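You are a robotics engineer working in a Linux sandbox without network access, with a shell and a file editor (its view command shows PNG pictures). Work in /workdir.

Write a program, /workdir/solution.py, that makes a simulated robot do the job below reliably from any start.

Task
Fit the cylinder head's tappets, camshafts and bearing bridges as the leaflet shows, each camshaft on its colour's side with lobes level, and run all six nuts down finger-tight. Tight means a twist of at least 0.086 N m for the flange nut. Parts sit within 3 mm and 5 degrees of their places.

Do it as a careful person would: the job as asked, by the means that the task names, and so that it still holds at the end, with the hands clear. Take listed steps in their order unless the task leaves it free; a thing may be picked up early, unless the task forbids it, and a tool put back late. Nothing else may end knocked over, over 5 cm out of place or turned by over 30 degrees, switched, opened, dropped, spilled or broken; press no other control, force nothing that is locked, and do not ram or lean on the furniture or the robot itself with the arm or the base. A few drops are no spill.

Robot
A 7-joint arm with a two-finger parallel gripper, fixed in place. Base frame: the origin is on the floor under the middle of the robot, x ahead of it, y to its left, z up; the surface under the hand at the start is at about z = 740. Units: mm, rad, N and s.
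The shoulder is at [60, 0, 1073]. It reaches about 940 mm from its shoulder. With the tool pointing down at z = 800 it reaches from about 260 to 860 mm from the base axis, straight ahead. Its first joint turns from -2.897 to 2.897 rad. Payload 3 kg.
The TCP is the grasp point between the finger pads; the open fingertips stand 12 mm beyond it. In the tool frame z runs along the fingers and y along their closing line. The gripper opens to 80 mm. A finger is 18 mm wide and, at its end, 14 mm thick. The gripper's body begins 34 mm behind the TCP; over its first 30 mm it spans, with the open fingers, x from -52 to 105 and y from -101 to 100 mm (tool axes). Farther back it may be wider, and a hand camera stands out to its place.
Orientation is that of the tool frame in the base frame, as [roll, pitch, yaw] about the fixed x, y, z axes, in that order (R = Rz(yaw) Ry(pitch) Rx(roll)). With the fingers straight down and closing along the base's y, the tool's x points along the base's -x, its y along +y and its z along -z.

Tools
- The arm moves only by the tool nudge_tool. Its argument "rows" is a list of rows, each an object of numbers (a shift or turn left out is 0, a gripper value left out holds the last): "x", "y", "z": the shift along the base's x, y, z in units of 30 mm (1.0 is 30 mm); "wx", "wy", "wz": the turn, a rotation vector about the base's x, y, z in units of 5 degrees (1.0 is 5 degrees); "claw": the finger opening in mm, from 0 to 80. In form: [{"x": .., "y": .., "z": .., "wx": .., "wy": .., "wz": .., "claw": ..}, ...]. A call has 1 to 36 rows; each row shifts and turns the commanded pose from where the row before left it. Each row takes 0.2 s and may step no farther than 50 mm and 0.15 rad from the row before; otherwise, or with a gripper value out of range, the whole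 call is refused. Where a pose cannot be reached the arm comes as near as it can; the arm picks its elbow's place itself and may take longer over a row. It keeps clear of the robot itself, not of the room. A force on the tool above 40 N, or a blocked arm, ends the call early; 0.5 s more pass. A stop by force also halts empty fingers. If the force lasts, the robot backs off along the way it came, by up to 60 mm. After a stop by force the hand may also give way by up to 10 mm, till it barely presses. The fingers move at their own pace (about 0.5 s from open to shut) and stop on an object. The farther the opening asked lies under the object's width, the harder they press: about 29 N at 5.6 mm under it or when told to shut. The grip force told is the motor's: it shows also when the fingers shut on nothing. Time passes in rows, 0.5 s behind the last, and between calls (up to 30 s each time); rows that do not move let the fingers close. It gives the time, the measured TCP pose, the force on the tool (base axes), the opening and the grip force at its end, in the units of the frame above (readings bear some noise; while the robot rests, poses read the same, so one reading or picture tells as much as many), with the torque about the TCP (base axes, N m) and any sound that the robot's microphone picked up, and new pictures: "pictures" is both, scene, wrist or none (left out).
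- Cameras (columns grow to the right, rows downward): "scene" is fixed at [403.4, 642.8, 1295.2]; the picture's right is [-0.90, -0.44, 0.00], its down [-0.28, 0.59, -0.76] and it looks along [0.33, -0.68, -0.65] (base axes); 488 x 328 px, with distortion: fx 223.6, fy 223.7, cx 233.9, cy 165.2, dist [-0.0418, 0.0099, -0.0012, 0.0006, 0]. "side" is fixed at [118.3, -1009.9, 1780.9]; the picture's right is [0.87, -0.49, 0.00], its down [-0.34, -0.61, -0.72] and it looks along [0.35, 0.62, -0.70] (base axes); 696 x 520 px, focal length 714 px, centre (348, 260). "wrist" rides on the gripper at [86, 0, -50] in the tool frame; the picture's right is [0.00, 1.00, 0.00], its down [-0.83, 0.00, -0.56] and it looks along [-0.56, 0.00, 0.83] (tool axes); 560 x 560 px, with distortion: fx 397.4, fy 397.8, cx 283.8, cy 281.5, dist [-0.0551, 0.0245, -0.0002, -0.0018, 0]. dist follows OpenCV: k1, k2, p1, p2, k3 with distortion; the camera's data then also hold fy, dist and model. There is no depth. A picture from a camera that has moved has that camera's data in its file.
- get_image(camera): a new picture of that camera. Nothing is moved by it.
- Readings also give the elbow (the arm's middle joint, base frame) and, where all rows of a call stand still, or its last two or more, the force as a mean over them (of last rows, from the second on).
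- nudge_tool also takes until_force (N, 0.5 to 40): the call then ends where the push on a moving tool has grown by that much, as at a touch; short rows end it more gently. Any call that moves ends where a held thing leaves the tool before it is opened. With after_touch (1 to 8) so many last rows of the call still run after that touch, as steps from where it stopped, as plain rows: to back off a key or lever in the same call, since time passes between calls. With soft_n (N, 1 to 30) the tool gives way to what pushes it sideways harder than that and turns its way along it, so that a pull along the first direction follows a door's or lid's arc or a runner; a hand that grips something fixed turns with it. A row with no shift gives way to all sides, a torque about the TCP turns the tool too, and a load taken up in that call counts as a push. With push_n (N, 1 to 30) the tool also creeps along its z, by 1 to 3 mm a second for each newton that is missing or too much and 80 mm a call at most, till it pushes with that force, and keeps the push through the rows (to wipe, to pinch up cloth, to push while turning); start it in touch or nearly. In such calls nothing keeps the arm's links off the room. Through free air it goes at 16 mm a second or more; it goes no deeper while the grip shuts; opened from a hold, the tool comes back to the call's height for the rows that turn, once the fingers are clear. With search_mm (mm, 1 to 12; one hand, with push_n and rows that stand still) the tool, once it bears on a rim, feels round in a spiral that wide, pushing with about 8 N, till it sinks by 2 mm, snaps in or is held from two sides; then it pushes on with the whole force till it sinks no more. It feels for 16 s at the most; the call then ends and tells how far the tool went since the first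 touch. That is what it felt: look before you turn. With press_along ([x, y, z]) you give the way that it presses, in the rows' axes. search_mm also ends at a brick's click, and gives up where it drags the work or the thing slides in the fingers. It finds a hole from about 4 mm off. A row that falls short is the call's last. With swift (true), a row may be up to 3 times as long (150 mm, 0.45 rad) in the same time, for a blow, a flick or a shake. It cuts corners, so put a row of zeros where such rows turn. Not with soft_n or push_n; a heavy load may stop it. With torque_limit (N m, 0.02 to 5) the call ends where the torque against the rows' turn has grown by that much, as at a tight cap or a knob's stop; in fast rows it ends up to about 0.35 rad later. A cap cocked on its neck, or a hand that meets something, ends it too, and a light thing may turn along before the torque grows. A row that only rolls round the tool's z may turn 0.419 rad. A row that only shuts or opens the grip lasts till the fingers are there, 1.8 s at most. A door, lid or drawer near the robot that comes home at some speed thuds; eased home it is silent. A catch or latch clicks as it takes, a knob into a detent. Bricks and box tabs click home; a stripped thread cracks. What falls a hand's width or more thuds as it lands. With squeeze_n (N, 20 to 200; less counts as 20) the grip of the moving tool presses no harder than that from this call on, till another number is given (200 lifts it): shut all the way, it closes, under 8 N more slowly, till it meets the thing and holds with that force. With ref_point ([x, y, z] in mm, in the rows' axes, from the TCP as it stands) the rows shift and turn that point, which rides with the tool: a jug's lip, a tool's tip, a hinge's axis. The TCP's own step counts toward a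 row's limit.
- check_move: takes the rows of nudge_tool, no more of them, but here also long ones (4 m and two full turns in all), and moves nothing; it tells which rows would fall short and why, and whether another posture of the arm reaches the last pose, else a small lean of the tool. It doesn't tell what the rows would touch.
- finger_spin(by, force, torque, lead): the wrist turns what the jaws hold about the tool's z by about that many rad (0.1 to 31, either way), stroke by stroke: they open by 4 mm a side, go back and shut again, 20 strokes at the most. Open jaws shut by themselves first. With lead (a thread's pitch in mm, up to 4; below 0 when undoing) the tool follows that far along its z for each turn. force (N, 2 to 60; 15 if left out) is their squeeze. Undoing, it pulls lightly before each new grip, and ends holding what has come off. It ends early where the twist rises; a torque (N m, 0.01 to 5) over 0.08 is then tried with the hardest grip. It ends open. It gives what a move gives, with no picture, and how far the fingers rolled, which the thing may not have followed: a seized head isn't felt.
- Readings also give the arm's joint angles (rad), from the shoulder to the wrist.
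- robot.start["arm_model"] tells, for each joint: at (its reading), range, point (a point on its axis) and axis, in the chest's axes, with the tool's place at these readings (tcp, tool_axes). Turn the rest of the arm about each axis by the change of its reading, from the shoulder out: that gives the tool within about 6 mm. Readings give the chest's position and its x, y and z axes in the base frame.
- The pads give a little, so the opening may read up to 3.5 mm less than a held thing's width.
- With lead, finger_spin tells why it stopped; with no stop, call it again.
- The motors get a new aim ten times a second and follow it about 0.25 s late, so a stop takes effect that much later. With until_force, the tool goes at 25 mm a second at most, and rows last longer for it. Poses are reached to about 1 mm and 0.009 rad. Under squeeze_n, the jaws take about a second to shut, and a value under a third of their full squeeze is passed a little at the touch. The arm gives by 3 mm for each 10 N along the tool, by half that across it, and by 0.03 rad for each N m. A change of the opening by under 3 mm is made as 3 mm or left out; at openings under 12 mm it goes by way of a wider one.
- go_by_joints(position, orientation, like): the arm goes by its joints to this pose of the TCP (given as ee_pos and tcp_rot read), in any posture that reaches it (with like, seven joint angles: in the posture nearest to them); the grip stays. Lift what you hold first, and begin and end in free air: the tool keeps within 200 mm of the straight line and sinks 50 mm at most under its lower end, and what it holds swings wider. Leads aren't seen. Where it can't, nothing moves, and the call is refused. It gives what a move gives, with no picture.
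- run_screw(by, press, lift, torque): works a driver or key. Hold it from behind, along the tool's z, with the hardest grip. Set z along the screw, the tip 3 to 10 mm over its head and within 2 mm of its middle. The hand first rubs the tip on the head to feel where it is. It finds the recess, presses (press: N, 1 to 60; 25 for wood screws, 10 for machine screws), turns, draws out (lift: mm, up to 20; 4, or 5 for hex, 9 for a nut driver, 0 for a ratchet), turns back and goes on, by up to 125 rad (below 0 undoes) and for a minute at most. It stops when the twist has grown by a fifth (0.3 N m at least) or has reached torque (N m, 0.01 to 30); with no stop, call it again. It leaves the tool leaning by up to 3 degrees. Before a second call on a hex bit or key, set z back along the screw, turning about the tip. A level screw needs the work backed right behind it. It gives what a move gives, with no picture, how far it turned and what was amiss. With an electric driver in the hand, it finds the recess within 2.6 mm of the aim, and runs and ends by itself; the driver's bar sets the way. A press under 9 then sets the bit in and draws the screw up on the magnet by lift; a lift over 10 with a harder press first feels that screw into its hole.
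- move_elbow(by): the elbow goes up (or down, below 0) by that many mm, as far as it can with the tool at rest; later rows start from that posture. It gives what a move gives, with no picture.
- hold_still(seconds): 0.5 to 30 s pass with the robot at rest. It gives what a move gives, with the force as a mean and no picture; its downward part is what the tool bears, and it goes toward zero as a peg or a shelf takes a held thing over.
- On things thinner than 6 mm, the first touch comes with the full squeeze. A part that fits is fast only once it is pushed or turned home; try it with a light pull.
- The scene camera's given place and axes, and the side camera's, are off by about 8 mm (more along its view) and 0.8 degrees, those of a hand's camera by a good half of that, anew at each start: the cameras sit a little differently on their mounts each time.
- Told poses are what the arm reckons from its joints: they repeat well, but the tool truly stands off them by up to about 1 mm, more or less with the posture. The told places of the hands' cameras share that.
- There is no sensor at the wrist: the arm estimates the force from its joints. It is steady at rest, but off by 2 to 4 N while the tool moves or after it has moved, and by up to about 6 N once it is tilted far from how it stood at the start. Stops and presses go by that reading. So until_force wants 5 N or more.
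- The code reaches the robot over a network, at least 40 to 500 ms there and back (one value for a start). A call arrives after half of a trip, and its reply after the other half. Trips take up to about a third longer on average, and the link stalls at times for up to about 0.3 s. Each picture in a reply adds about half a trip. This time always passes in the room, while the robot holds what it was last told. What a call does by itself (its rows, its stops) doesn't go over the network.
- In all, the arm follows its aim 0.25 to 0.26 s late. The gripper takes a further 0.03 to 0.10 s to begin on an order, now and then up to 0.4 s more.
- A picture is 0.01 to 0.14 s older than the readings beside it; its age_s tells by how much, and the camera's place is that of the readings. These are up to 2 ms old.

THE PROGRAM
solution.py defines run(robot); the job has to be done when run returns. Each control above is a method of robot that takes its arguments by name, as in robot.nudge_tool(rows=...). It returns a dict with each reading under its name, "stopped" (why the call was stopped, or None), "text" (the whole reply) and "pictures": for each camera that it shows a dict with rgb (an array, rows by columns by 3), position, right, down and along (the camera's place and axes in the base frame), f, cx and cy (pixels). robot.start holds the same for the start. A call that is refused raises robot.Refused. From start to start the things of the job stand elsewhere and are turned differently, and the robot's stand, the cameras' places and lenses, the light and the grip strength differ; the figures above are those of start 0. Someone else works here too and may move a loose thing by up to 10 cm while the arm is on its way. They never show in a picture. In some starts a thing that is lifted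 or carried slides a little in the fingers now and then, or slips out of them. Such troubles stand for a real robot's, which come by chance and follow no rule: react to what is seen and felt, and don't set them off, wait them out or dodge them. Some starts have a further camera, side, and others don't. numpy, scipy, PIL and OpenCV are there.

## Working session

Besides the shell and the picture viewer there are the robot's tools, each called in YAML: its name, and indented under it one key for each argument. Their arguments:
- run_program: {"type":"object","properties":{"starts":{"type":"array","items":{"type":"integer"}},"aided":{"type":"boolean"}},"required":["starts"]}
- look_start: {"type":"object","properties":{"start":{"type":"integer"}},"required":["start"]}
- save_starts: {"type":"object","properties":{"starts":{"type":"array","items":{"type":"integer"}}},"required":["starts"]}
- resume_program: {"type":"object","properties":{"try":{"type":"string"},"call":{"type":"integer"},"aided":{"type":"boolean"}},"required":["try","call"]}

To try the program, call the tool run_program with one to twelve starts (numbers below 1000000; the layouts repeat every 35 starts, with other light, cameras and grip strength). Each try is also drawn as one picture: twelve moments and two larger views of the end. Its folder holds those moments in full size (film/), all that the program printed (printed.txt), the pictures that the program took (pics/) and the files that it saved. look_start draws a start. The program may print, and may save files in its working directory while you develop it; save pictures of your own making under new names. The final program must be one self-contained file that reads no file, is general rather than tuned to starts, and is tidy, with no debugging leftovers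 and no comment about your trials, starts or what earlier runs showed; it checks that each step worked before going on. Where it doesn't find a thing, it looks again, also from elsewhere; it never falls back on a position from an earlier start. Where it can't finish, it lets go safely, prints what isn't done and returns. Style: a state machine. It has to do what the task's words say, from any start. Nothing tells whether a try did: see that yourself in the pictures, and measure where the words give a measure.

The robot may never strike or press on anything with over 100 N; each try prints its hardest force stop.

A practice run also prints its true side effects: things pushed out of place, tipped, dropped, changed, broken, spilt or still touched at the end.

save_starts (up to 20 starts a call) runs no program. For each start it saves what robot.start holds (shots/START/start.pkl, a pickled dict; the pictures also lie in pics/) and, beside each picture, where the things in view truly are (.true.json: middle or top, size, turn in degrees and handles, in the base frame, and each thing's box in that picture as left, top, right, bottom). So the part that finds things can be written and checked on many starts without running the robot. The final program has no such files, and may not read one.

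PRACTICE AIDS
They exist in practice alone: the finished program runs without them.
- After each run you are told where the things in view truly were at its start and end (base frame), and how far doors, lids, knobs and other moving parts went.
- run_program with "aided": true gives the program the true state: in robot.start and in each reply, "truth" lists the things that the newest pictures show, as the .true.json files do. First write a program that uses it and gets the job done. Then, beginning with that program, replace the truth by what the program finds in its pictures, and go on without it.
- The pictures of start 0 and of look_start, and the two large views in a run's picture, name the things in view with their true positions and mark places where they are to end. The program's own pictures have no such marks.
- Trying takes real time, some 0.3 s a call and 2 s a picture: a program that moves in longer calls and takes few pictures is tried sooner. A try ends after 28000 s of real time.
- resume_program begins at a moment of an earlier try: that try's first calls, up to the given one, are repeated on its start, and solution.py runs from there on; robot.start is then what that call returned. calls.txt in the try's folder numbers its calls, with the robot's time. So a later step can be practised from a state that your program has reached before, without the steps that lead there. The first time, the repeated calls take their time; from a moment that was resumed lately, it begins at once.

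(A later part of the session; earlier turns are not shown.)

```bash
cd /workdir && cat src/d_arm.py src/e_kinds.py
```

```text
# ---------------------------------------------------------------- the arm and the room round it

DOWN = turn(np.pi * Y)


def hand(yaw, pitch=0.0, roll=0.0):
    """The tool pointing down with its camera looking towards yaw. A positive pitch lifts the camera's side."""
    return turn(yaw * Z) @ turn(np.array([roll, pitch, 0])) @ DOWN


def attitude(pose):
    """Yaw, pitch and roll of a tool pose, as `hand` takes them."""
    upright = pose @ DOWN
    quaternion = Rotation.from_matrix(upright[:3, :3]).as_quat()
    yaw = 2 * np.arctan2(quaternion[2], quaternion[3])
    roll, pitch, _ = turn_of(turn(-yaw * Z) @ upright)
    return wrap(yaw), pitch, roll


WRIST_JOINT = skin([Prism(ring(70, corners=12), -60, 0)], 12)


@cache
def hand_points(opening):
    fingers, body, wrist = hand_shape(opening)
    return np.r_[skin(fingers, 4), skin(body, 8), skin(wrist, 12)]


class Terrain:
    """How high things stand at each place on the bench."""

    CELL = 2.0

    def __init__(self, bodies):
        """`bodies` are the corners of convex bodies."""
        spread = np.concatenate(bodies or [X[None]])[:, :2]
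        self.origin = spread.min(0) - 30
        self.heights = np.full(((np.ptp(spread, axis=0) + 60) / self.CELL).astype(int), TABLE - 1, np.float32)
        self.grown = {0: self.heights}
        layers = []
        for corners in bodies:
            levels = np.linspace(corners[:, 2].mean(), corners[:, 2].max(), 6)
            layers += [(top, corners[corners[:, 2] >= bottom]) for bottom, top in zip([0, *levels[1:-1]], levels[1:])]
        for top, corners in sorted(layers, key=lambda layer: layer[0]):
            outline = cv2.convexHull(np.ascontiguousarray(self.cells(corners)[:, ::-1]))
            cv2.fillConvexPoly(self.heights, outline, float(top))

    def cells(self, points):
        cells = np.rint((points[..., :2] - self.origin) / self.CELL).astype(np.int32)
        return np.clip(cells, 0, np.array(self.heights.shape, np.int32) - 1)

    def height(self, points, berth=0):
        if berth not in self.grown:
            disc = cv2.getStructuringElement(cv2.MORPH_ELLIPSE, (2 * int(berth / self.CELL) + 1,) * 2)
            self.grown[berth] = cv2.dilate(self.heights, disc)
        cells = self.cells(points)
        return self.grown[berth][cells[..., 0], cells[..., 1]]

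    def headroom(self, points, berth):
        """How far points could sink before they come onto something that is within `berth` sideways."""
        return (points[:, 2] - self.height(points, berth)).min()

    def in_sight(self, point, eye):
        line = point + np.linspace(0, 1, 150)[1:, None] * (eye - point)
        return self.headroom(line[norm(line - point, axis=1) > 22], 2) > 0


class Arm:
    """Moves the tool between poses and keeps the pose last asked for."""

    LONGEST, SHORTEST = 714, 222

    def __init__(self, robot):
        self.robot, self.reply = robot, robot.start
        self.shoulder = (np.array(robot.start['chest position'])
                         + np.array(robot.start['arm_model']['point'][0]) @ np.array(robot.start['chest axes']))
        self.aim = self.measured()

    def measured(self):
        rotation = Rotation.from_euler('xyz', self.reply['tcp_rot'])
        return shift(*self.reply['ee_pos']) @ turn(rotation.as_rotvec())

    @property
    def opening(self):
        return self.reply['gripper_width']

    def twist(self, pose):
        """How far the last joint is from the middle of its range at a pose."""
        return wrap(attitude(pose)[0] - heading(at(pose) - self.shoulder) - 45 * DEG)

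    def wrist(self, pose):
        """Where the forearm ends at a pose."""
        axis = pose[:3, 2]
        behind = at(pose) - 207 * axis
        return behind + 88 * unit(np.cross(axis, np.cross(self.shoulder - behind, axis)))

    def stretch(self, pose, rising=False):
        """How far the wrist is from the shoulder at a pose, or how near it comes as the tool rises from there."""
        way = self.wrist(pose) - self.shoulder
        return norm(way[:2] if rising and way[2] < 0 else way)

    def bulk(self, pose, points):
        """The tool's `points` at a pose, with those of the wrist joint."""
        return np.r_[carried(pose, points), self.wrist(pose) + WRIST_JOINT]

    def strain(self, pose):
        """0 at an easy pose, growing towards the arm's limits, and infinite beyond them."""
        stretch, twist = self.stretch(pose), abs(self.twist(pose))
        if not self.SHORTEST < stretch < self.LONGEST or twist > 148 * DEG:
            return np.inf
        return (max(0, stretch - self.LONGEST + 25) / 25 + max(0, self.SHORTEST + 60 - stretch) / 60
                + max(0, twist / DEG - 120) / 28)

    @staticmethod
    def rows(start, poses, stride, swing):
        rows = []
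        for pose in poses:
            way, rotation = at(pose) - at(start), turn_of(pose @ inv(start))
            count = int(max(norm(way) / stride, norm(rotation) / swing)) + 1
            steps = np.r_[way / 30, rotation / (5 * DEG)] / count
            rows += [dict(zip(('x', 'y', 'z', 'wx', 'wy', 'wz'), map(float, steps))) for _ in range(count)]
            start = pose
        return rows

    def reaches(self, poses):
        """Asks the robot whether it can go through these poses."""
        poses = poses[::-(1 + len(poses) // 30)][::-1]
        return not self.robot.check_move(rows=self.rows(self.aim, poses, 4000, 1.5)).get('would fall short')

    def follow(self, poses, stride=30, claw=None, **options):
        """Goes through poses by rows of at most `stride`. Returns whether it came to the last one."""
        rows = self.rows(self.aim, poses, stride, 0.145)
        if claw is not None:
            rows[0]['claw'] = float(claw)
        self.aim = poses[-1]
        for first in range(0, len(rows), 36):
            self.reply = self.robot.nudge_tool(rows=rows[first:first + 36], **options)
            if self.reply['stopped']:
                break
        there = self.measured()
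        if self.reply['stopped'] or not alike(there, self.aim, 6, 0.04):
            self.aim = there
            return False
        return True

    def feel(self, goal, force, stride, enough):
        """Goes straight to a pose, or till it touches something. Returns how far short of the pose it stays.

        A touch farther off than `enough` is tried again, as the arm's estimate of the force may err.
        """
        short = norm(at(goal) - at(self.aim))
        for _ in range(3):
            if self.follow([goal], stride, until_force=force):
                return 0.0
            before, short = short, norm(at(goal) - at(self.aim))
            if short < enough or before - short < 1.5 or 'left the tool' in (self.reply['stopped'] or ''):
                break
        return short

    def settle(self, goal):
        """Takes out what the tool has stayed off a pose, unless something is in the way."""
        error = at(goal) - at(self.measured())
        if norm(error) > 0.8:
            self.follow([shift(*error) @ self.aim], 2, until_force=6)

    def rise(self, height, stride=30, **options):
        return self.follow([shift(z=height) @ self.aim], stride, **options)

    def grip(self, opening):
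        self.reply = self.robot.nudge_tool(rows=[{'claw': float(opening)}])
        return self.opening

    def press(self, force, **options):
        self.reply = self.robot.nudge_tool(rows=[{'z': 0.0}] * 5, push_n=force, press_along=[0, 0, -1], **options)
        self.aim = self.measured()

    def spin(self, **options):
        """Turns what is between the fingers, stroke by stroke. Returns how far they have rolled."""
        self.reply = self.robot.finger_spin(**options)
        self.aim = self.measured()
        return self.reply['fingers rolled']

    def skewed(self):
        """Whether the elbow has drifted so far to one side that it hampers the arm."""
        return abs(self.reply['joint angles'][2]) > 0.8

    def unfold(self, terrain, points):
        """Leans and shifts the hand away from the robot's body, while it is too near to rise past the shoulder."""
        for _ in range(3):
            if self.stretch(self.aim, rising=True) > self.SHORTEST - 10:
                return
            out = unit((at(self.aim) - self.shoulder) * (1, 1, 0))
            side = np.cross(Z, out)
            steps = (shift(*20 * way) @ turn(lean * DEG * side, at(self.aim)) @ self.aim
                     for lean in (9, 0) for way in (out, 0 * out, side, -side, -Z))
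            clear = (pose for pose in steps if terrain.headroom(self.bulk(pose, points), 4) > 3 and self.reaches([pose]))
            for pose in islice(clear, 1):
                self.follow([pose], 10)

    def square_up(self, terrain, points):
        """Goes up into free air, and there brings the elbow back over the line from the shoulder to the hand."""
        for bearing in heading(at(self.aim) - self.shoulder) + np.array([0, -0.6, 0.6, -1.1, 1.1]):
            free = flat(*self.shoulder[:2], TABLE + 450, bearing) @ shift(450) @ hand(45 * DEG)
            way = self.route(free, terrain, points)
            if way and self.reaches(way) and self.follow(way):
                posture = [float(wrap(bearing)), 0.0, 0.0, 2.0, 0.0, 1.1, -45 * DEG]
                with suppress(self.robot.Refused):
                    self.reply = self.robot.go_by_joints(
                        position=self.reply['ee_pos'], orientation=self.reply['tcp_rot'], like=posture)
                    self.aim = self.measured()
                return

    def route(self, goal, terrain, points):
        """A way to a goal on which `points` (in the tool's frame) keep clear of the terrain, or None."""
        def spread(pose):
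            out = at(pose) - self.shoulder
            return np.array([norm(out[:2]), heading(out), at(pose)[2], self.twist(pose), *attitude(pose)[1:]])

        def gathered(radius, bearing, z, twist, pitch, roll):
            position = self.shoulder + radius * np.array([np.cos(bearing), np.sin(bearing), 0])
            return shift(*position[:2], z) @ hand(twist + bearing + 45 * DEG, pitch, roll)

        first, last = spread(self.aim), spread(goal)
        wound = -self.reply['joint angles'][6] - 45 * DEG
        first[3] = wound + wrap(first[3] - wound)
        change = np.abs(last - first)
        length = norm(at(goal) - at(self.aim)) + 120 * (change[1] + change[3:].sum())
        shares = np.linspace(0, 1, 3 + int(length / 10))[:, None]
        least, ways = min(self.SHORTEST, self.stretch(self.aim), self.stretch(goal)) - 15, []
        for inward in (0, 70, 150, -70):
            way = first + shares * (last - first)
            way[:, 0] -= inward * np.sin(np.pi * shares[:, 0])
            berths = np.where(np.minimum(shares, 1 - shares)[:, 0] * length < 15, 4, 14)
            way[:, 2] += [max(0, 12 - terrain.headroom(self.bulk(gathered(*stop), points), berth))
                          for stop, berth in zip(way, berths)]
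            slopes = 1.2 * length * np.abs(shares - shares.T)
            way[:, 2] = (ndimage.maximum_filter1d(way[:, 2], 3) - slopes).max(1)
            poses = [gathered(*stop) for stop in way]
            if all(least < self.stretch(pose) < self.LONGEST + 4 for pose in poses):
                ways.append((way[:, 2].max() + abs(inward), inward, poses))
                if way[:, 2].max() < max(first[2], last[2]) + 60:
                    break
        return self.thinned(min(ways)[2] + [goal]) if ways else None

    def thinned(self, poses):
        """Leaves out the poses that lie on the straight way between their neighbours."""
        track = np.array([np.r_[at(pose), 100 * pose[:3, 0], 100 * pose[:3, 2]] for pose in [self.aim] + poses])
        kept, start = [], 0
        for end in range(2, len(track)):
            chord, between = track[end] - track[start], track[start + 1:end] - track[start]
            aside = between - np.clip(between @ chord / (chord @ chord + 1e-9), 0, 1)[:, None] * chord
            if norm(aside, axis=1).max() > 3:
                start = end - 1
                kept.append(poses[start - 1])
        return kept + poses[-1:]


# ---------------------------------------------------------------- how each kind of part is handled

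@dataclass(eq=False)
class Grasp:
    """The tool's pose in a part's frame, and its use: 'fit', 'aside', 'drag', 'push', 'wipe', 'tip' or 'roll'."""
    tool: np.ndarray
    cost: float
    use: str = 'fit'
    rest: np.ndarray = None    # the pose over the bench in which it puts the part down, if that isn't as laid out
    tilt: float = 0.0          # how many degrees from upright the part then comes to lie
    slack: float = 0.0         # how much wider or narrower than usual the part may be between the fingers
    bulge: float = 0.0         # how much wider than usual it is sure to be

    @property
    def shut(self):
        """Whether the part is only touched, with the fingers shut."""
        return self.use in ('push', 'wipe', 'tip')


@dataclass(eq=False)
class Kind:
    shape: Shape
    rest: float          # height of its origin over the bench as it is laid out
    face: float          # height over its origin of the plane in which it is sought
    width: float         # between the fingers
    play: float          # how much wider the fingers open to take it
    turns: np.ndarray    # yaws that map it onto itself
    yaws: np.ndarray     # yaws at which it is sought
    step: float          # cell size at which it is sought
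    score: float         # the least match that counts
    sure: float          # the least share of its edges that a close picture has to show
    certain: float       # the least score that close pictures have to give a fallen part
    peek: float          # height over the grasp from which it is measured
    entry: float         # height over its seat at which it begins to engage
    drop: float          # height over its seat from which it may be let go
    lodged: float        # height over its seat under which it has surely gone in
    push: float          # the force with which it is put in
    slew: float          # how far its yaw may be off when it has been seen from afar
    sway: tuple          # how far it tends to shift and turn in the fingers, in the tool's axes
    rattle: tuple        # how far it can shift and turn in its seat
    grasps: list
    rescues: list        # further grasps, for a part that has fallen
    stances: list        # how it may lie when it has fallen; for a long part, how each of two marks on it may
    marks: np.ndarray = None    # where these marks are
    rolls: tuple = (0,)         # by how many degrees a long part may have rolled about them
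    lies: list = None           # the poses over the bench in which a long part rests

    @property
    def name(self):
        return self.shape.name

    @property
    def long(self):
        return self.marks is not None

    @property
    def rolls_in_seat(self):
        return any(grasp.use == 'roll' for grasp in self.grasps)

    def is_in(self, off, distance, degrees):
        """Whether a part that is off its seat by a pose is within a distance and an angle of it, a roll apart."""
        axis = 0 if self.rolls_in_seat else 2
        return norm(at(off)) < distance and off[axis, axis] > np.cos(degrees * DEG) and off[2, 2] > np.cos(25 * DEG)

    def to_take(self, grasp):
        return 0 if grasp.shut else self.width + grasp.bulge + self.play + grasp.slack

    def to_leave(self, grasp):
        return 0 if grasp.shut else self.width + grasp.bulge + 6 + grasp.slack

    def settled(self, pose, level):
        """The nearest pose in which the part rests on the bench."""
        lies = self.lies or [stance.pose @ turn((heading(stance.pose[2]) - heading(pose[2])) * Z) for stance in self.stances]
        lie = max(lies, key=lambda lie: lie[2, :3] @ pose[2, :3])
        lean = np.cross(pose[:3, :3] @ lie[2, :3], Z)
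        return shift(z=level + lie[2, 3] - at(pose)[2]) @ turn(unit(lean) * np.arcsin(norm(lean)), at(pose)) @ pose

    def through(self, first, second):
        """The poses of a long part whose marks are at about two points."""
        way, middle = unit(second - first), (first + second) / 2
        level = flat(*middle, heading(way) - heading(self.marks[1] - self.marks[0])) @ shift(*-self.marks.mean(0))
        sloped = turn(np.arcsin(way[2]) * unit(np.cross(way, Z)), middle) @ level
        return [shift(*slip * way) @ turn(roll * DEG * way, middle) @ sloped for roll in self.rolls for slip in (0, -7, 7)]


def lean_cost(degrees):
    return abs(degrees) / 12 + (degrees / 25) ** 2


def tipped(height, degrees):
    return shift(z=height) @ turn(degrees * DEG * Y)


def turning_grasps(shape, lying, upside_down, back, ahead, slack):
    """Grasps on a round part that lies on its side or upside down.

    Those that lean far enough put it down a quarter turn nearer to upright, leaning the other way. The others
    only move it. The TCP stays `back` from the part's middle, and is `ahead` of it towards the top of a lying part.
    """
    def lowest(tool):
        return carried(tool, hand_points(40))[:, 2].min() - 1.5

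    def hold(stance, yaw, pitch, x=0):
        tool = shift(x, 0, stance[2, 3]) @ hand(yaw * DEG, pitch * DEG) @ shift(z=-back)
        return inv(stance) @ shift(z=max(0, -lowest(tool))) @ tool

    grasps = []
    for stance, tilt, x in ((lying, 90, ahead), (upside_down, 180, 0)):
        for yaw, pitch, after in ((0, 46, -31), (0, 50, -27), (180, -28, 49), (180, -32, 45)):
            tool, leaning = hold(stance, yaw, pitch, x), hand(yaw * DEG, after * DEG)
            pose = leaning @ inv(tool)
            floor = min(lowest(leaning), carried(pose, shape.corners)[:, 2].min())
            grasps.append(Grasp(tool, (tilt - 90) / 8, 'aside', shift(*-at(pose)[:2], -floor) @ pose, tilt - 90, slack))
        for yaw, pitch in product(range(0, 360, 30) if stance is lying else [0], (0, 15, -15, 30, -30, 44)):
            cost = tilt / 8 + (yaw % 180 > 0) + (yaw % 90 > 0)
            grasps.append(Grasp(hold(stance, yaw, pitch), cost, 'aside', stance, tilt, slack))
    return grasps


def tappet_kind(colour):
    shape, radius = TAPPETS[colour], BUCKET[colour]
    grasps = [Grasp(shift(z=13) @ hand(0, pitch * DEG), lean_cost(pitch), 'fit' if abs(pitch) < 20 else 'aside')
              for pitch in (0, 10, -10, 19, -19, 27, -27, 35, -35, 45)]
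    crest = [2 * radius]
    side = {'dark': lattice([0], (-5, -2, 2, 5), crest), 'grey': lattice((-9, -5, 5, 9), (-5, 0, 5), crest),
            'light': lattice((-6, 6), (-5, 0, 5), crest)}
    stances = [Stance(shape, tipped(13, 0), range(1), {colour: dots(3.5, 26)}),
               Stance(shape, tipped(13, 180), range(1), {'grey': dots(radius - 5, 26), 'light': dots(6, 26)})]
    stances += [Stance(shape, tipped(radius, tilt), range(0, 180, 15), side) for tilt in (90, -90)]
    return Kind(shape, rest=13, face=13, width=2 * radius, play=12, turns=np.arange(0, 360, 15) * DEG,
                yaws=np.zeros(1), step=1.5, score=1.05, sure=0.4, certain=1.75, peek=45, entry=18, drop=9, lodged=13,
                push=8, slew=0, sway=(2, 0.3, 1.5, 0.01, 0.05, 0), rattle=(0.5, 0.5, 3, 0.02, 0.02, 0),
                grasps=grasps, stances=stances,
                rescues=turning_grasps(shape, tipped(radius, 90), tipped(13, 180), back=7, ahead=0, slack=5))


def camshaft_kind(colour):
    def hold(roll, back, x=-48.6, yaw=180, pitch=0):
        return shift(x) @ turn(-roll * DEG * X) @ shift(z=back) @ hand(yaw * DEG, pitch * DEG)

    grasps, rescues = [], []
    for roll in (0, 6, -6, 12, -12, 18, -18):    # it hangs in balance across the second lobe, and may tip if held by the shaft
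        bulge = 16 * np.cos(roll * DEG)
        grasps += [Grasp(hold(roll, 2, -31) @ shift(y=(bulge - 8) / 2), lean_cost(roll), bulge=bulge),
                   Grasp(hold(roll, 2), lean_cost(roll) + 6)]
    for roll, pitch, (x, yaw) in product((0, 6, -6, 12, -12), (0, 14, -14), ((-49, 180), (49, 0))):
        grasps.append(Grasp(hold(roll, 2, x, yaw, pitch), lean_cost(roll) + lean_cost(pitch) + (x > 0), 'roll'))
    for roll in range(-70, 290, 8):    # the long way round where the short one would stand it on a lobe's nose
        after = roll - np.clip(roll, -24, 24)
        rest = tipped(20.5, 3.8) @ turn(after * DEG * X)
        for (x, pitch), yaw, back in product(((-10, 0), (-48.6, 0), (0, 22), (0, -22), (5, 36), (5, -30)), (180, 0), (4, 8)):
            cost = abs(after) / 3 + lean_cost(pitch) + back / 4
            rescues.append(Grasp(hold(roll, back, x, yaw, pitch), cost, 'aside', rest, abs(after)))
    spots = {colour: lattice((-5, 0, 5), (-4, 4), [20]), 'grey': lattice((-4, 4), (-13, 13), [20])}
    return Kind(CAMSHAFTS[colour], rest=41.7, face=2, width=22, play=16, turns=np.zeros(1),
                yaws=np.arange(0, 360, 4) * DEG, step=2, score=0.55, sure=0.35, certain=1.9, peek=75, entry=16, drop=0,
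                lodged=2.5, push=10, slew=0.02, sway=(2, 0.3, 1.5, 0.15, 0.05, 0.01),
                rattle=(2, 0.5, 1.5, 0.08, 0.01, 0.003), grasps=grasps, rescues=rescues,
                stances=[Stance(BAND, shift(z=11), range(0, 180, 30), spots)],
                marks=lattice((-50, 50), [0], [0]), rolls=tuple(range(0, 360, 30)), lies=[shift(z=41.7)])


def bridge_kind():
    grasps = [Grasp(shift(0, y, 7) @ hand(np.pi / 2, pitch * DEG), lean_cost(pitch) + abs(y) / 15,
                    'fit' if abs(y) < 35 else 'drag')
              for y in (0, -15, 15, -30, -50, -62, -72) for pitch in (0, 12, -12, 22, -22, 32, -32, 44)]
    grasps += [Grasp(shift(0, -100, 6) @ hand(yaw, pitch * DEG), lean_cost(pitch) + 6, 'push')
               for yaw in (0, np.pi) for pitch in (0, -22, -30)]
    lies = [tipped(11, 0), tipped(9, 90), tipped(11, 180), tipped(9, 270)]
    rescues = []
    for lie, tilt, width, top in ((lies[1], 90, 22, 18), (lies[2], 180, 18, 22)):
        for yaw, pitch in ((0, -12), (np.pi, 12)):    # the fingertips' ends bear on one upper edge
            tool = shift(-width / 2, 0, top + 1) @ hand(yaw, pitch * DEG) @ shift(-5 * np.sign(pitch), 0, -12)
            rescues.append(Grasp(inv(lie) @ tool, 0, 'tip', tilt=tilt - 90))
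        for y, yaw, pitch in product((0, -15, 15, -30, 30), (90, -90), (0, 12, -12, 22, -22, 32, -32, 44)):
            tool = shift(0, y, top - 2) @ hand(yaw * DEG, pitch * DEG)
            rescues.append(Grasp(inv(lie) @ tool, lean_cost(pitch) + abs(y) / 15 + 8, 'aside', lie, tilt, bulge=width - 18))
    stances = [Stance(end, shift(z=half), range(0, 360, 24), dict.fromkeys(('grey', 'light'), lattice((-5, 5), (8, 13), [2 * half])))
               for end, half in ((EYE, 11), (BUTT, 9))]
    return Kind(BRIDGE, rest=11, face=11, width=18, play=14, turns=np.array([0, np.pi]),
                yaws=np.arange(0, 180, 3) * DEG, step=2, score=1.1, sure=0.45, certain=2.2, peek=50, entry=31.5, drop=2,
                lodged=12, push=8, slew=0.03, sway=(2, 0.3, 1.5, 0.005, 0.006, 0.01),
                rattle=(0.7, 0.7, 2, 0.01, 0.01, 0.005), grasps=grasps, rescues=rescues, stances=stances,
                marks=lattice([0], STUDS, [0]), rolls=(0, 90, 180, 270), lies=lies)


def nut_kind():
    leans = [(pitch, 0) for pitch in (0, 12, -12, 22, -22, 31, -31, 44)] + [(-22, -6), (-32, -6), (31, 6), (46, 6)]
    grasps = [Grasp(flat(0, 0, 10.3, skew * DEG) @ shift(off) @ hand(0, pitch * DEG) @ shift(z=-0.05 * abs(pitch)),
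                    lean_cost(pitch) + abs(skew) / 15 + abs(off) / 2, 'aside' if pitch or skew else 'fit')
              for skew in (0, 10, -10, 20, -20, 30) for pitch, off in leans]
    lying, spots = tipped(7.4, 99) @ turn(30 * DEG * Z), {'dark': dots(5, 7), 'light': dots(15, 3)}
    stances = [Stance(NUT, tipped(6, 0), range(0, 60, 20), spots), Stance(NUT, tipped(6, 180), range(0, 60, 30), spots),
               Stance(NUT, lying, range(0, 360, 20), spots)]
    return Kind(NUT, rest=6, face=4, width=13, play=12, turns=np.arange(0, 360, 60) * DEG,
                yaws=np.arange(0, 60, 12) * DEG, step=1.2, score=1.0, sure=0.35, certain=2.0, peek=40, entry=9.5, drop=5,
                lodged=11, push=6, slew=0.3, sway=(1, 0.3, 1, 0.005, 0.03, 0.01), rattle=(0.5, 0.5, 3, 0, 0, 0.3),
                grasps=grasps, stances=stances,
                rescues=turning_grasps(NUT, lying, tipped(6, 180), back=0, ahead=5.5, slack=3))


TAPPET_KINDS = {colour: tappet_kind(colour) for colour in SIDES}
CAMSHAFT_KINDS = {colour: camshaft_kind(colour) for colour in SIDES}
BRIDGE_KIND, NUT_KIND = bridge_kind(), nut_kind()
KINDS = [*CAMSHAFT_KINDS.values(), BRIDGE_KIND, *TAPPET_KINDS.values(), NUT_KIND]


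@dataclass(eq=False)
class Seat:
    """Where a part belongs, in the head's frame, and in which step of the leaflet."""
    step: int
    kind: Kind
    pose: np.ndarray
    filled: bool = False
    failures: int = 0


@dataclass(eq=False)
class Part:
    """A loose part where it was last seen."""
    kind: Kind
    pose: np.ndarray
    score: float = 0.0       # how well it matched when it was sought
    quality: float = 0.0     # the share of its edges that were then found
    measured: bool = False   # whether it has been seen from close by
    fallen: bool = False     # whether it may lie in any way
    seat: Seat = None        # the seat that it is partly in


def leaflet_seats():
    seats = [Seat(step, TAPPET_KINDS[colour], shift(x, SIDES[colour], -5))
             for step, colour in ((2, 'blue'), (3, 'red')) for x in BORES]
    seats += [Seat(4, CAMSHAFT_KINDS[colour], shift(0, y, WALL_TOP)) for colour, y in SIDES.items()]
    seats += [Seat(5, BRIDGE_KIND, shift(x, 0, WALL_TOP + 11)) for x in WALLS]
    return seats + [Seat(6, NUT_KIND, shift(x, y, WALL_TOP + 28)) for x in (0, -100, 100) for y in STUDS]


@dataclass(eq=False)
class Move:
    """A part's way from where it lies to its seat, or to a better place on the bench if there is no seat."""
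    cost: float
    part: Part
    grasp: Grasp
    pick: np.ndarray     # the tool's pose at the grasp
    place: np.ndarray    # the tool's pose at the end
    seat: Seat = None
    held: np.ndarray = field(init=False)    # the part's pose in the tool's frame
    goal: np.ndarray = field(init=False)    # the part's pose at the end
    bias: np.ndarray = field(init=False)    # from where the tool is to where it is told to be

    def __post_init__(self):
        self.held = inv(self.grasp.tool)
        self.goal = self.place @ self.held
```

```bash
cd /workdir && cat src/f_bench.py
```

```text
# ---------------------------------------------------------------- what is known of the bench, and planning on it

HOME = 2.4, 3.5    # a part within so many mm and degrees of its seat counts as being in it


class Bench:
    """The head, the parts and the other things as they were last seen."""

    FRONT = -175    # how far in front of the head's middle parts may be put

    def __init__(self, arm, head):
        self.arm, self.head = arm, head
        self.seats = leaflet_seats()
        self.loose, self.others, self.racks = [], [], {}
        self.shunned = []    # tool poses at which something has gone wrong
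        self.missed = []     # (kind, place) where a part wasn't seen or gripped as expected

    @property
    def level(self):
        return at(self.head)[2] - 100

    def wanted(self, kind):
        return sum(seat.kind is kind and not seat.filled for seat in self.seats)

    def next_seats(self):
        """The empty seats of the first step of the leaflet that isn't done."""
        empty = [seat for seat in self.seats if not seat.filled]
        return [seat for seat in empty if seat.step == empty[0].step]

    def misses(self, part):
        return sum(kind is part.kind and norm(place - at(part.pose)) < 10 for kind, place in self.missed)

    def likeliest(self, parts):
        return sorted((part for part in parts if self.misses(part) < 5), key=lambda part: 0.25 * self.misses(part) - part.score)

    def candidates(self, kind):
        return self.likeliest(part for part in self.loose if part.kind is kind)[:self.wanted(kind)]

    def lacks(self, kind):
        return len(self.candidates(kind)) < self.wanted(kind)

    def fitted(self, but=None):
        """The head with what is in it, as (shape, pose) pairs."""
        return [(HEAD, self.head)] + [(seat.kind.shape, self.head @ seat.pose)
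                                      for seat in self.seats if seat.filled and seat is not but]

    def way_out(self, body):
        """The shortest level shift that brings a part's points out from under the head and the sprockets."""
        roof = Terrain([corners for shape, pose in self.fitted() for corners in corners_of(shape.solids, pose)])
        ways = carried(shift(*-at(self.head)) @ self.head, [X, -X, Y, -Y])
        steps = (length * way for length in range(0, 50, 5) for way in ways if body[:, 2].min() < TABLE + 20)
        return next((step for step in steps if roof.height(body + step, 2).max() < TABLE + 20), 0 * Z)

    def terrain(self, but=None, near=None):
        placed = self.fitted() + [(part.kind.shape, part.pose) for part in self.loose if part is not but]
        if near is not None:
            placed = placed[:1] + [(shape, pose) for shape, pose in placed[1:] if norm(at(pose) - near) < shape.radius + 280]
        racks = [body for pose in self.racks.values() for body in corners_of(RACK, pose)]
        return Terrain(self.others + racks + [body for shape, pose in placed for body in corners_of(shape.solids, pose)])

    def update(self, views, centre, half):
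        """Replaces what was known of the loose parts in a square by what the pictures show there."""
        blinds = [carried(self.head, HEAD_BULK)]
        found, gone = [], []
        fixed = Terrain([body for body in self.others if body[:, 2].max() > self.level + 60] + blinds)
        for kind in (kind for kind in KINDS if views and self.wanted(kind)):
            plan = Plan(views, (*centre[:2], self.level + kind.rest + kind.face), half, kind.step, blinds)
            gone += [part for part in self.loose if part.kind is kind and not part.fallen
                     and plan.covers(at(part.pose), kind.shape.radius / 2)]
            for score, pose in plan.seek(kind.shape, shift(z=self.level + kind.rest), kind.yaws, self.wanted(kind) + 4):
                if score > kind.score and fixed.height(at(pose)) < self.level + 5:
                    found.append(Part(kind, pose, score))
        gone = [part for part in gone
                if not any(new.kind is part.kind and norm(at(new.pose) - at(part.pose)) < 13 for new in found)]
        self.loose = [part for part in self.loose if part not in gone]
        for part in sorted(found, key=lambda part: -part.score - part.kind.shape.radius / 60):
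            if not any(overlap(part, other) for other in self.loose):
                self.loose.append(part)
        self.refine(views, [part for part in self.loose if part in found])
        for kind in CAMSHAFT_KINDS.values():
            for part in self.candidates(kind):
                self.racks.setdefault(kind, part.pose)

    def refine(self, views, parts):
        for part in parts:
            kind = part.kind
            part.pose[2, 3] = self.level + kind.rest
            part.pose = fit(kind.shape, part.pose, views, (3, 3, 0, 0, 0, kind.slew), (4, 3, 2, 2), self.fitted())[0]

    def places(self, kind, centre, half, step):
        """The points in a square on which a fallen part, or a mark of a long one, may rest."""
        grid = np.mgrid[-half:half:step, -half:half:step, 0:1].reshape(3, -1).T + centre
        x, y, _ = carried(inv(self.head), grid).T
        terrain = self.terrain()
        grid = grid[(np.abs(x) < 600) & (np.abs(y) < 320) & (Terrain(self.others).height(grid) < TABLE + 1)]
        if not kind.long:
            layers = [(grid, terrain.height(grid, berth)) for berth in (0, 8)]
        else:
            layers = [(grid[z < terrain.height(grid, 100) + 20], z) for z in np.arange(TABLE, TABLE + 190, 7)]
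        places = np.unique(np.concatenate([np.c_[cells[:, :2], z + 0 * cells[:, 2]] for cells, z in layers]), axis=0)
        for shape, pose in self.fitted() + [(part.kind.shape, part.pose) for part in self.loose]:
            if shape.radius < 30:
                places = places[norm(places - at(pose), axis=1) > shape.radius]
            elif shape is kind.shape:
                places = places[norm(places[:, None] - carried(pose, kind.marks), axis=2).min(1) > 25]
        return places

    def strays(self, kind, views, centre, half, lead=None):
        """Seeks a part that isn't where it is thought to be, and may lie in any way. Returns the likeliest few.

        `lead` is a pose that has been seen from afar, and that the pictures now show from close by.
        """
        if not views:
            return []
        fine = lead is not None
        step = kind.step * (0.6 if fine and not kind.long else 1)
        covers = self.fitted()
        found = sorted(sweep(kind.stances, self.places(kind, centre, half, 1.4 * step), views, step, covers), key=lambda f: -f[0])
        if kind.long:
            found = paired(kind, found)
        found += [(1 if fine else 0.6, shift(z=height) @ self.head @ seat.pose)
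                  for seat in self.seats for height in np.arange(0, kind.entry, 4)
                  if seat.kind is kind and not seat.filled and norm((at(self.head @ seat.pose) - centre)[:2]) < half]
        found += [(0.8, lead)] * fine
        parts = []
        for score, pose in found:
            freedom = (3, 3, 3, 0.2, 0.03, 0.03) if kind.long else (2, 2, 2, 0.1, 0.1, 0.1)
            pose, quality = fit(kind.shape, pose, views, freedom, (6, 4, 3, 2, 2), covers)
            parts.append(Part(kind, pose, 2 * quality + score, quality, fallen=True))
        known = [part.pose for part in self.loose if part.kind is kind]
        known += [pose for shape, pose in covers if shape is kind.shape]
        distinct = []
        for part in self.likeliest(parts):
            if all(norm(at(part.pose) - at(pose)) > 12 for pose in known):
                known.append(part.pose)
                distinct.append(part)
        return [part for part in distinct[:6] if part.score > 1.2]

    def adopt(self, part):
        """Takes note of a part that has been measured: either it has gone home in a seat, or it is loose."""
        kind = part.kind
        for seat in self.seats:
            off = inv(self.head @ seat.pose) @ part.pose
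            if seat.kind is kind and not seat.filled and kind.is_in(shift(z=-at(off)[2]) @ off, 3.5, 10):
                part.seat = seat
                seat.filled = kind is not NUT_KIND and kind.is_in(off, *HOME)
        settled = kind.settled(part.pose, self.level)
        moved = carried(settled, kind.shape.corners) - carried(part.pose, kind.shape.corners)
        if alike(part.pose, settled, 2.5, 8 * DEG) and norm(moved, axis=1).max() < 6:
            part.pose, part.fallen = settled, settled[2, 2] < 0.9
        if not (part.seat and part.seat.filled):
            self.loose.append(part)

    def effort(self, tool, terrain, opening):
        """What speaks against a tool pose: the arm's strain and the nearness of things. Infinite if it won't do."""
        strain = self.arm.strain(tool)
        if strain == np.inf or self.arm.stretch(shift(z=50) @ tool) < self.arm.SHORTEST - 26:
            return np.inf
        points = self.arm.bulk(tool, hand_points(opening))
        fines = ((0, np.inf), (2, 4), (4, 2), (6, 1), (10, 0.4))
        strain += 3 * sum(alike(tool, other, 25, 12 * DEG) for other in self.shunned)
        return strain + next((fine for berth, fine in fines if terrain.headroom(points, berth) < 0.5), 0)

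    def holds(self, kind, pose, grasp, terrain, opening):
        """The (effort, tool pose) pairs of a grasp on a part, one for each of its like poses that will do."""
        turns = heading(pose[2]) + np.arange(0, 360, 15) * DEG if grasp.slack else kind.turns
        tools = [pose @ turn(angle * Z) @ grasp.tool for angle in turns]
        level = min(abs(tool[2, 1]) for tool in tools) + 0.15
        holds = [(self.effort(tool, terrain, opening), tool) for tool in tools
                 if tool[2, 2] < -np.cos(56 * DEG) and abs(tool[2, 1]) < level]
        return [hold for hold in holds if hold[0] < np.inf]

    def easiest(self, holds, near):
        twist = self.arm.twist(near)
        return min(((effort + 0.2 * abs(self.arm.twist(tool) - twist), tool) for effort, tool in holds),
                   key=lambda hold: hold[0], default=(np.inf, None))

    def pick(self, part, grasp, terrain):
        effort, tool = self.easiest(self.holds(part.kind, part.pose, grasp, terrain, part.kind.to_take(grasp)), self.arm.aim)
        if part.fallen and tool is not None:
            effort += 0.3 * lean_cost(np.arccos(min(1, -tool[2, 2])) / DEG)
        return effort + grasp.cost + 0.5 * (self.misses(part) + (not part.measured)), tool

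    def direct_move(self, parts, seats):
        """The easiest move that brings one of the parts straight to one of the seats, or None."""
        round_head = self.terrain(near=at(self.head))

        @cache
        def placings(seat, grasp):
            raised = shift(z=seat.kind.drop) @ self.head @ seat.pose
            return self.holds(seat.kind, raised, grasp, round_head, seat.kind.to_leave(grasp))

        best, least = None, np.inf
        for part in parts:
            terrain = self.terrain(but=part, near=at(part.pose))
            use = 'roll' if part.seat and part.kind.rolls_in_seat and not part.fallen else 'fit'
            for grasp in part.kind.grasps:
                if grasp.use != use or grasp.cost >= least:
                    continue
                cost, pick = self.pick(part, grasp, terrain)
                for order, seat in enumerate(seats):
                    if seat.kind is part.kind and part.seat in (None, seat) and cost < least:
                        effort, place = self.easiest(placings(seat, grasp), pick)
                        total = cost + 0.5 * effort + 0.3 * order
                        if total < least:
                            best, least = Move(total, part, grasp, pick, shift(z=-seat.kind.drop) @ place, seat), total
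        return best

    def easy_at(self, kind, pose, terrain, tilt=0):
        """Whether a part at a pose can well be taken upright or, if it is tilted, be turned nearer to upright."""
        righting = (grasp for grasp in kind.grasps + kind.rescues if grasp.tilt <= max(0, tilt - 16) and grasp.tilt > tilt - 100)
        grasps = righting if tilt else kind.grasps[:1]
        return any(effort < 1.5 for grasp in grasps for effort, _ in self.holds(kind, pose, grasp, terrain, kind.to_take(grasp)))

    def clear(self, body, terrain, berth):
        """Whether a part's points are over a free stretch of the bench."""
        return terrain.height(body, berth).max() < TABLE + 1 and carried(inv(self.head), body)[:, 1].min() > self.FRONT - 45

    def set_aside(self, part, grasp, pick, terrain):
        """The tool's pose that puts a part down at the nearest clear and easy place, or None."""
        kind = part.kind
        rest = shift(z=kind.rest) if grasp.rest is None else grasp.rest
        spots = carried(self.head, lattice(range(-385, 386, 35), range(self.FRONT + 35, 106, 35), [-100]))
        for _, place in self.missed:
            spots = spots[norm(spots - place, axis=1) > 30]
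        for spot in spots[np.argsort(norm(spots - at(part.pose), axis=1))]:
            poses = [flat(*spot, yaw * DEG) @ rest for yaw in range(0, 360, 30)]
            for pose in sorted(poses, key=lambda pose: abs(self.arm.twist(pose @ grasp.tool) - self.arm.twist(pick))):
                if (self.clear(carried(pose, kind.shape.skin), terrain, 30 if part.fallen else 14)
                        and self.effort(pose @ grasp.tool, terrain, kind.to_leave(grasp)) < 1.5
                        and self.easy_at(kind, kind.settled(pose, self.level) if grasp.slack else pose, terrain, grasp.tilt)):
                    return pose @ grasp.tool
        return None

    def slid(self, part, grasp, pick, terrain):
        """The tool's pose that drags or pushes a part along the bench till it can be taken by its middle, or None."""
        kind = part.kind
        outwards = unit((at(pick) - at(part.pose)) * [1, 1, 0])
        body = carried(part.pose, kind.shape.skin)
        ways = [(180, 0)] if grasp.use == 'push' else [
            (slant, veer) for veer in (0, 0.35, -0.35, 0.7, -0.7) for slant in (0, 25, -25, 50, -50, 80, -80, 110, -110)]
        for slant, veer in ways:
            way = carried(turn(slant * DEG * Z), outwards)
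            for length in range(10, 170, 10):
                step = shift(*way * length) @ turn(veer * length * DEG * Z, at(pick))
                if (terrain.height(carried(step, body)).max() > TABLE + 1
                        or at(inv(self.head) @ step @ part.pose)[1] < self.FRONT
                        or self.effort(step @ pick, terrain, kind.to_leave(grasp)) == np.inf):
                    break
                if self.easy_at(kind, step @ part.pose, terrain):
                    return step @ pick
        return None

    def toppled(self, part, grasp, pick, terrain):
        """The tool's pose that has drawn a lying bridge over by its upper edge, or None if there is no room for that."""
        way = 26 * unit(pick[:3, 2] * (-1, -1, 0))
        body = carried(part.pose, part.kind.shape.skin)
        if (terrain.height(np.r_[body, body + way], 2).max() > TABLE + 1
                or carried(inv(self.head), at(part.pose) + way)[1] < self.FRONT
                or self.effort(shift(*way - 14 * Z) @ pick, terrain, 0) == np.inf):
            return None
        return shift(*way) @ pick

    def wipe(self, part, terrain):
        """The easiest move that draws a small part from the head with the shut fingertips on its top, or None."""
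        def remoteness(point):
            return (np.abs(carried(inv(self.head), point)[:2]) - (109, 88)).max()

        body = carried(part.pose, part.kind.shape.skin)
        top = np.r_[at(part.pose)[:2], body[:, 2].max() + 1]
        moves = []
        for yaw, pitch, beyond in product(range(0, 360, 15), (58, 48, -30), (0.4, 0.2, 0)):
            lean = hand(heading(self.head[:, 0]) + yaw * DEG, pitch * DEG)
            way = unit(lean[:3, 2] * (-1, -1, 0))
            pick = shift(*top - beyond * part.kind.width / 2 * way) @ lean @ shift(np.copysign(9.5, pitch), 0, -12)
            place, gain = shift(*45 * way) @ pick, remoteness(top + 45 * way) - remoteness(top)
            if gain > 20 and terrain.height(body + 25 * way).max() < min(TABLE + 20, body[:, 2].min() + 3):
                cost = 30 - 4 * beyond - gain / 15 + self.effort(pick, terrain, 0) + self.effort(place, terrain, 0)
                moves.append(Move(cost, part, Grasp(inv(part.pose) @ pick, cost, 'wipe'), pick, place))
        return min((move for move in moves if move.cost < np.inf), key=lambda move: move.cost, default=None)

    def move_aside(self, part):
        """The easiest move that brings a part to where it can be taken upright, or nearer to that; else None."""
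        kind, terrain = part.kind, self.terrain(but=part)
        if not (part.fallen or part.seat) and (kind in CAMSHAFT_KINDS.values() or self.easy_at(kind, part.pose, terrain)):
            return None
        grasps = kind.rescues if kind in CAMSHAFT_KINDS.values() else kind.grasps + (kind.rescues if part.fallen else [])
        picks = sorted(((*self.pick(part, grasp, terrain), grasp) for grasp in grasps), key=lambda pick: pick[0])
        for cost, pick, grasp in picks[:12]:
            if cost < np.inf:
                ending = {'drag': self.slid, 'push': self.slid, 'tip': self.toppled}.get(grasp.use, self.set_aside)
                place = ending(part, grasp, pick, terrain)
                if place is not None:
                    return Move(cost + 5, part, grasp, pick, place)
        return None if kind.long else self.wipe(part, terrain)

    def rescue(self):
        """A move that takes a bridge off the studs, or from where the sprockets are going to overhang it; or None."""
        shafts = [(seat.kind.shape, self.head @ seat.pose) for seat in self.seats if seat.kind in CAMSHAFT_KINDS.values()]
        later = Terrain([body for shape, pose in self.fitted() + shafts for body in corners_of(shape.solids, pose)])
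        for part in self.candidates(BRIDGE_KIND):
            if part.seat or all(self.pick(part, grasp, later)[0] > 6 for grasp in BRIDGE_KIND.grasps if grasp.use == 'fit'):
                if move := self.move_aside(part):
                    return move
        return None

    def move_for(self, parts, seats):
        moves = [self.direct_move(parts, seats)]
        if moves[0] is None or moves[0].cost > 7:
            moves += [self.move_aside(part) for part in parts if part.seat is None]
        return min(filter(None, moves), key=lambda move: move.cost, default=None)

    def best_move(self, seats):
        """The easiest move that fills one of the seats, or else prepares for that; None if there is none."""
        parts = [part for kind in dict.fromkeys(seat.kind for seat in seats) for part in self.candidates(kind)]
        return ((self.rescue() if seats[0].kind in CAMSHAFT_KINDS.values() else None)
                or self.move_for([part for part in parts if part.fallen], seats)
                or self.move_for([part for part in parts if not part.fallen], seats))

    def viewpoints(self, target, distance, pitches, twist, lowest, aside):
        """Tool poses from which the hand camera sees a target, best first: near the given twist and first pitch."""
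        terrain, options = self.terrain(), []
        for yaw in np.arange(0, 360, 15) * DEG:
            for (order, pitch), farther in product(enumerate(pitches), (0, 70, 140) if distance < 300 else (0,)):
                camera = hand(yaw, pitch * DEG) @ MOUNT
                eye = target + aside * camera[:3, 0] - (distance + farther) * unit(camera[:3, 2] - 0.07 * camera[:3, 1])
                tool = shift(*(eye - at(camera))) @ hand(yaw, pitch * DEG)
                points = self.arm.bulk(tool, hand_points(80))
                if terrain.headroom(points, 14) > 15 and points[:, 2].min() > lowest:
                    cost = (self.arm.strain(tool) + 0.5 * order + 0.8 * abs(self.arm.twist(tool) - twist)
                            + farther / 200 + 3 * (not terrain.in_sight(target, eye)))
                    options.append((cost, len(options), tool))
        return [tool for cost, _, tool in sorted(options) if cost < np.inf]


def overlap(part, other):
    """Whether two parts would take the same place."""
    def within(a, b):
        below = carried(inv(b.pose), (at(a.pose) - 100 * Z)[None])
        return b.kind.shape.hides(below, carried(inv(b.pose), at(a.pose) + 200 * Z), 5)[0]

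    return within(part, other) or within(other, part)


def paired(kind, marks):
    """The (score, pose) pairs of a long part that go with the best pairs among the (score, pose) pairs of its marks."""
    span, pairs = norm(kind.marks[1] - kind.marks[0]), []
    for (one, first), (other, second) in product(marks, marks):
        way = at(second) - at(first)
        along = unit(way * [1, 1, 0])
        if abs(norm(way) - span) < 9 and min(abs(along @ first[:3, 1]), abs(along @ second[:3, 1])) > 0.9:
            pairs.append(((one + other) / 2, at(first), at(second)))
    best = []
    for score, *ends in sorted(pairs, key=lambda pair: -pair[0]):
        if len(best) < max(4, 12 // len(kind.rolls)) and all(norm(np.subtract(ends, others)) > 15 for _, *others in best):
            best.append((score, *ends))
    return [(score, pose) for score, *ends in best for pose in kind.through(*ends)]
```

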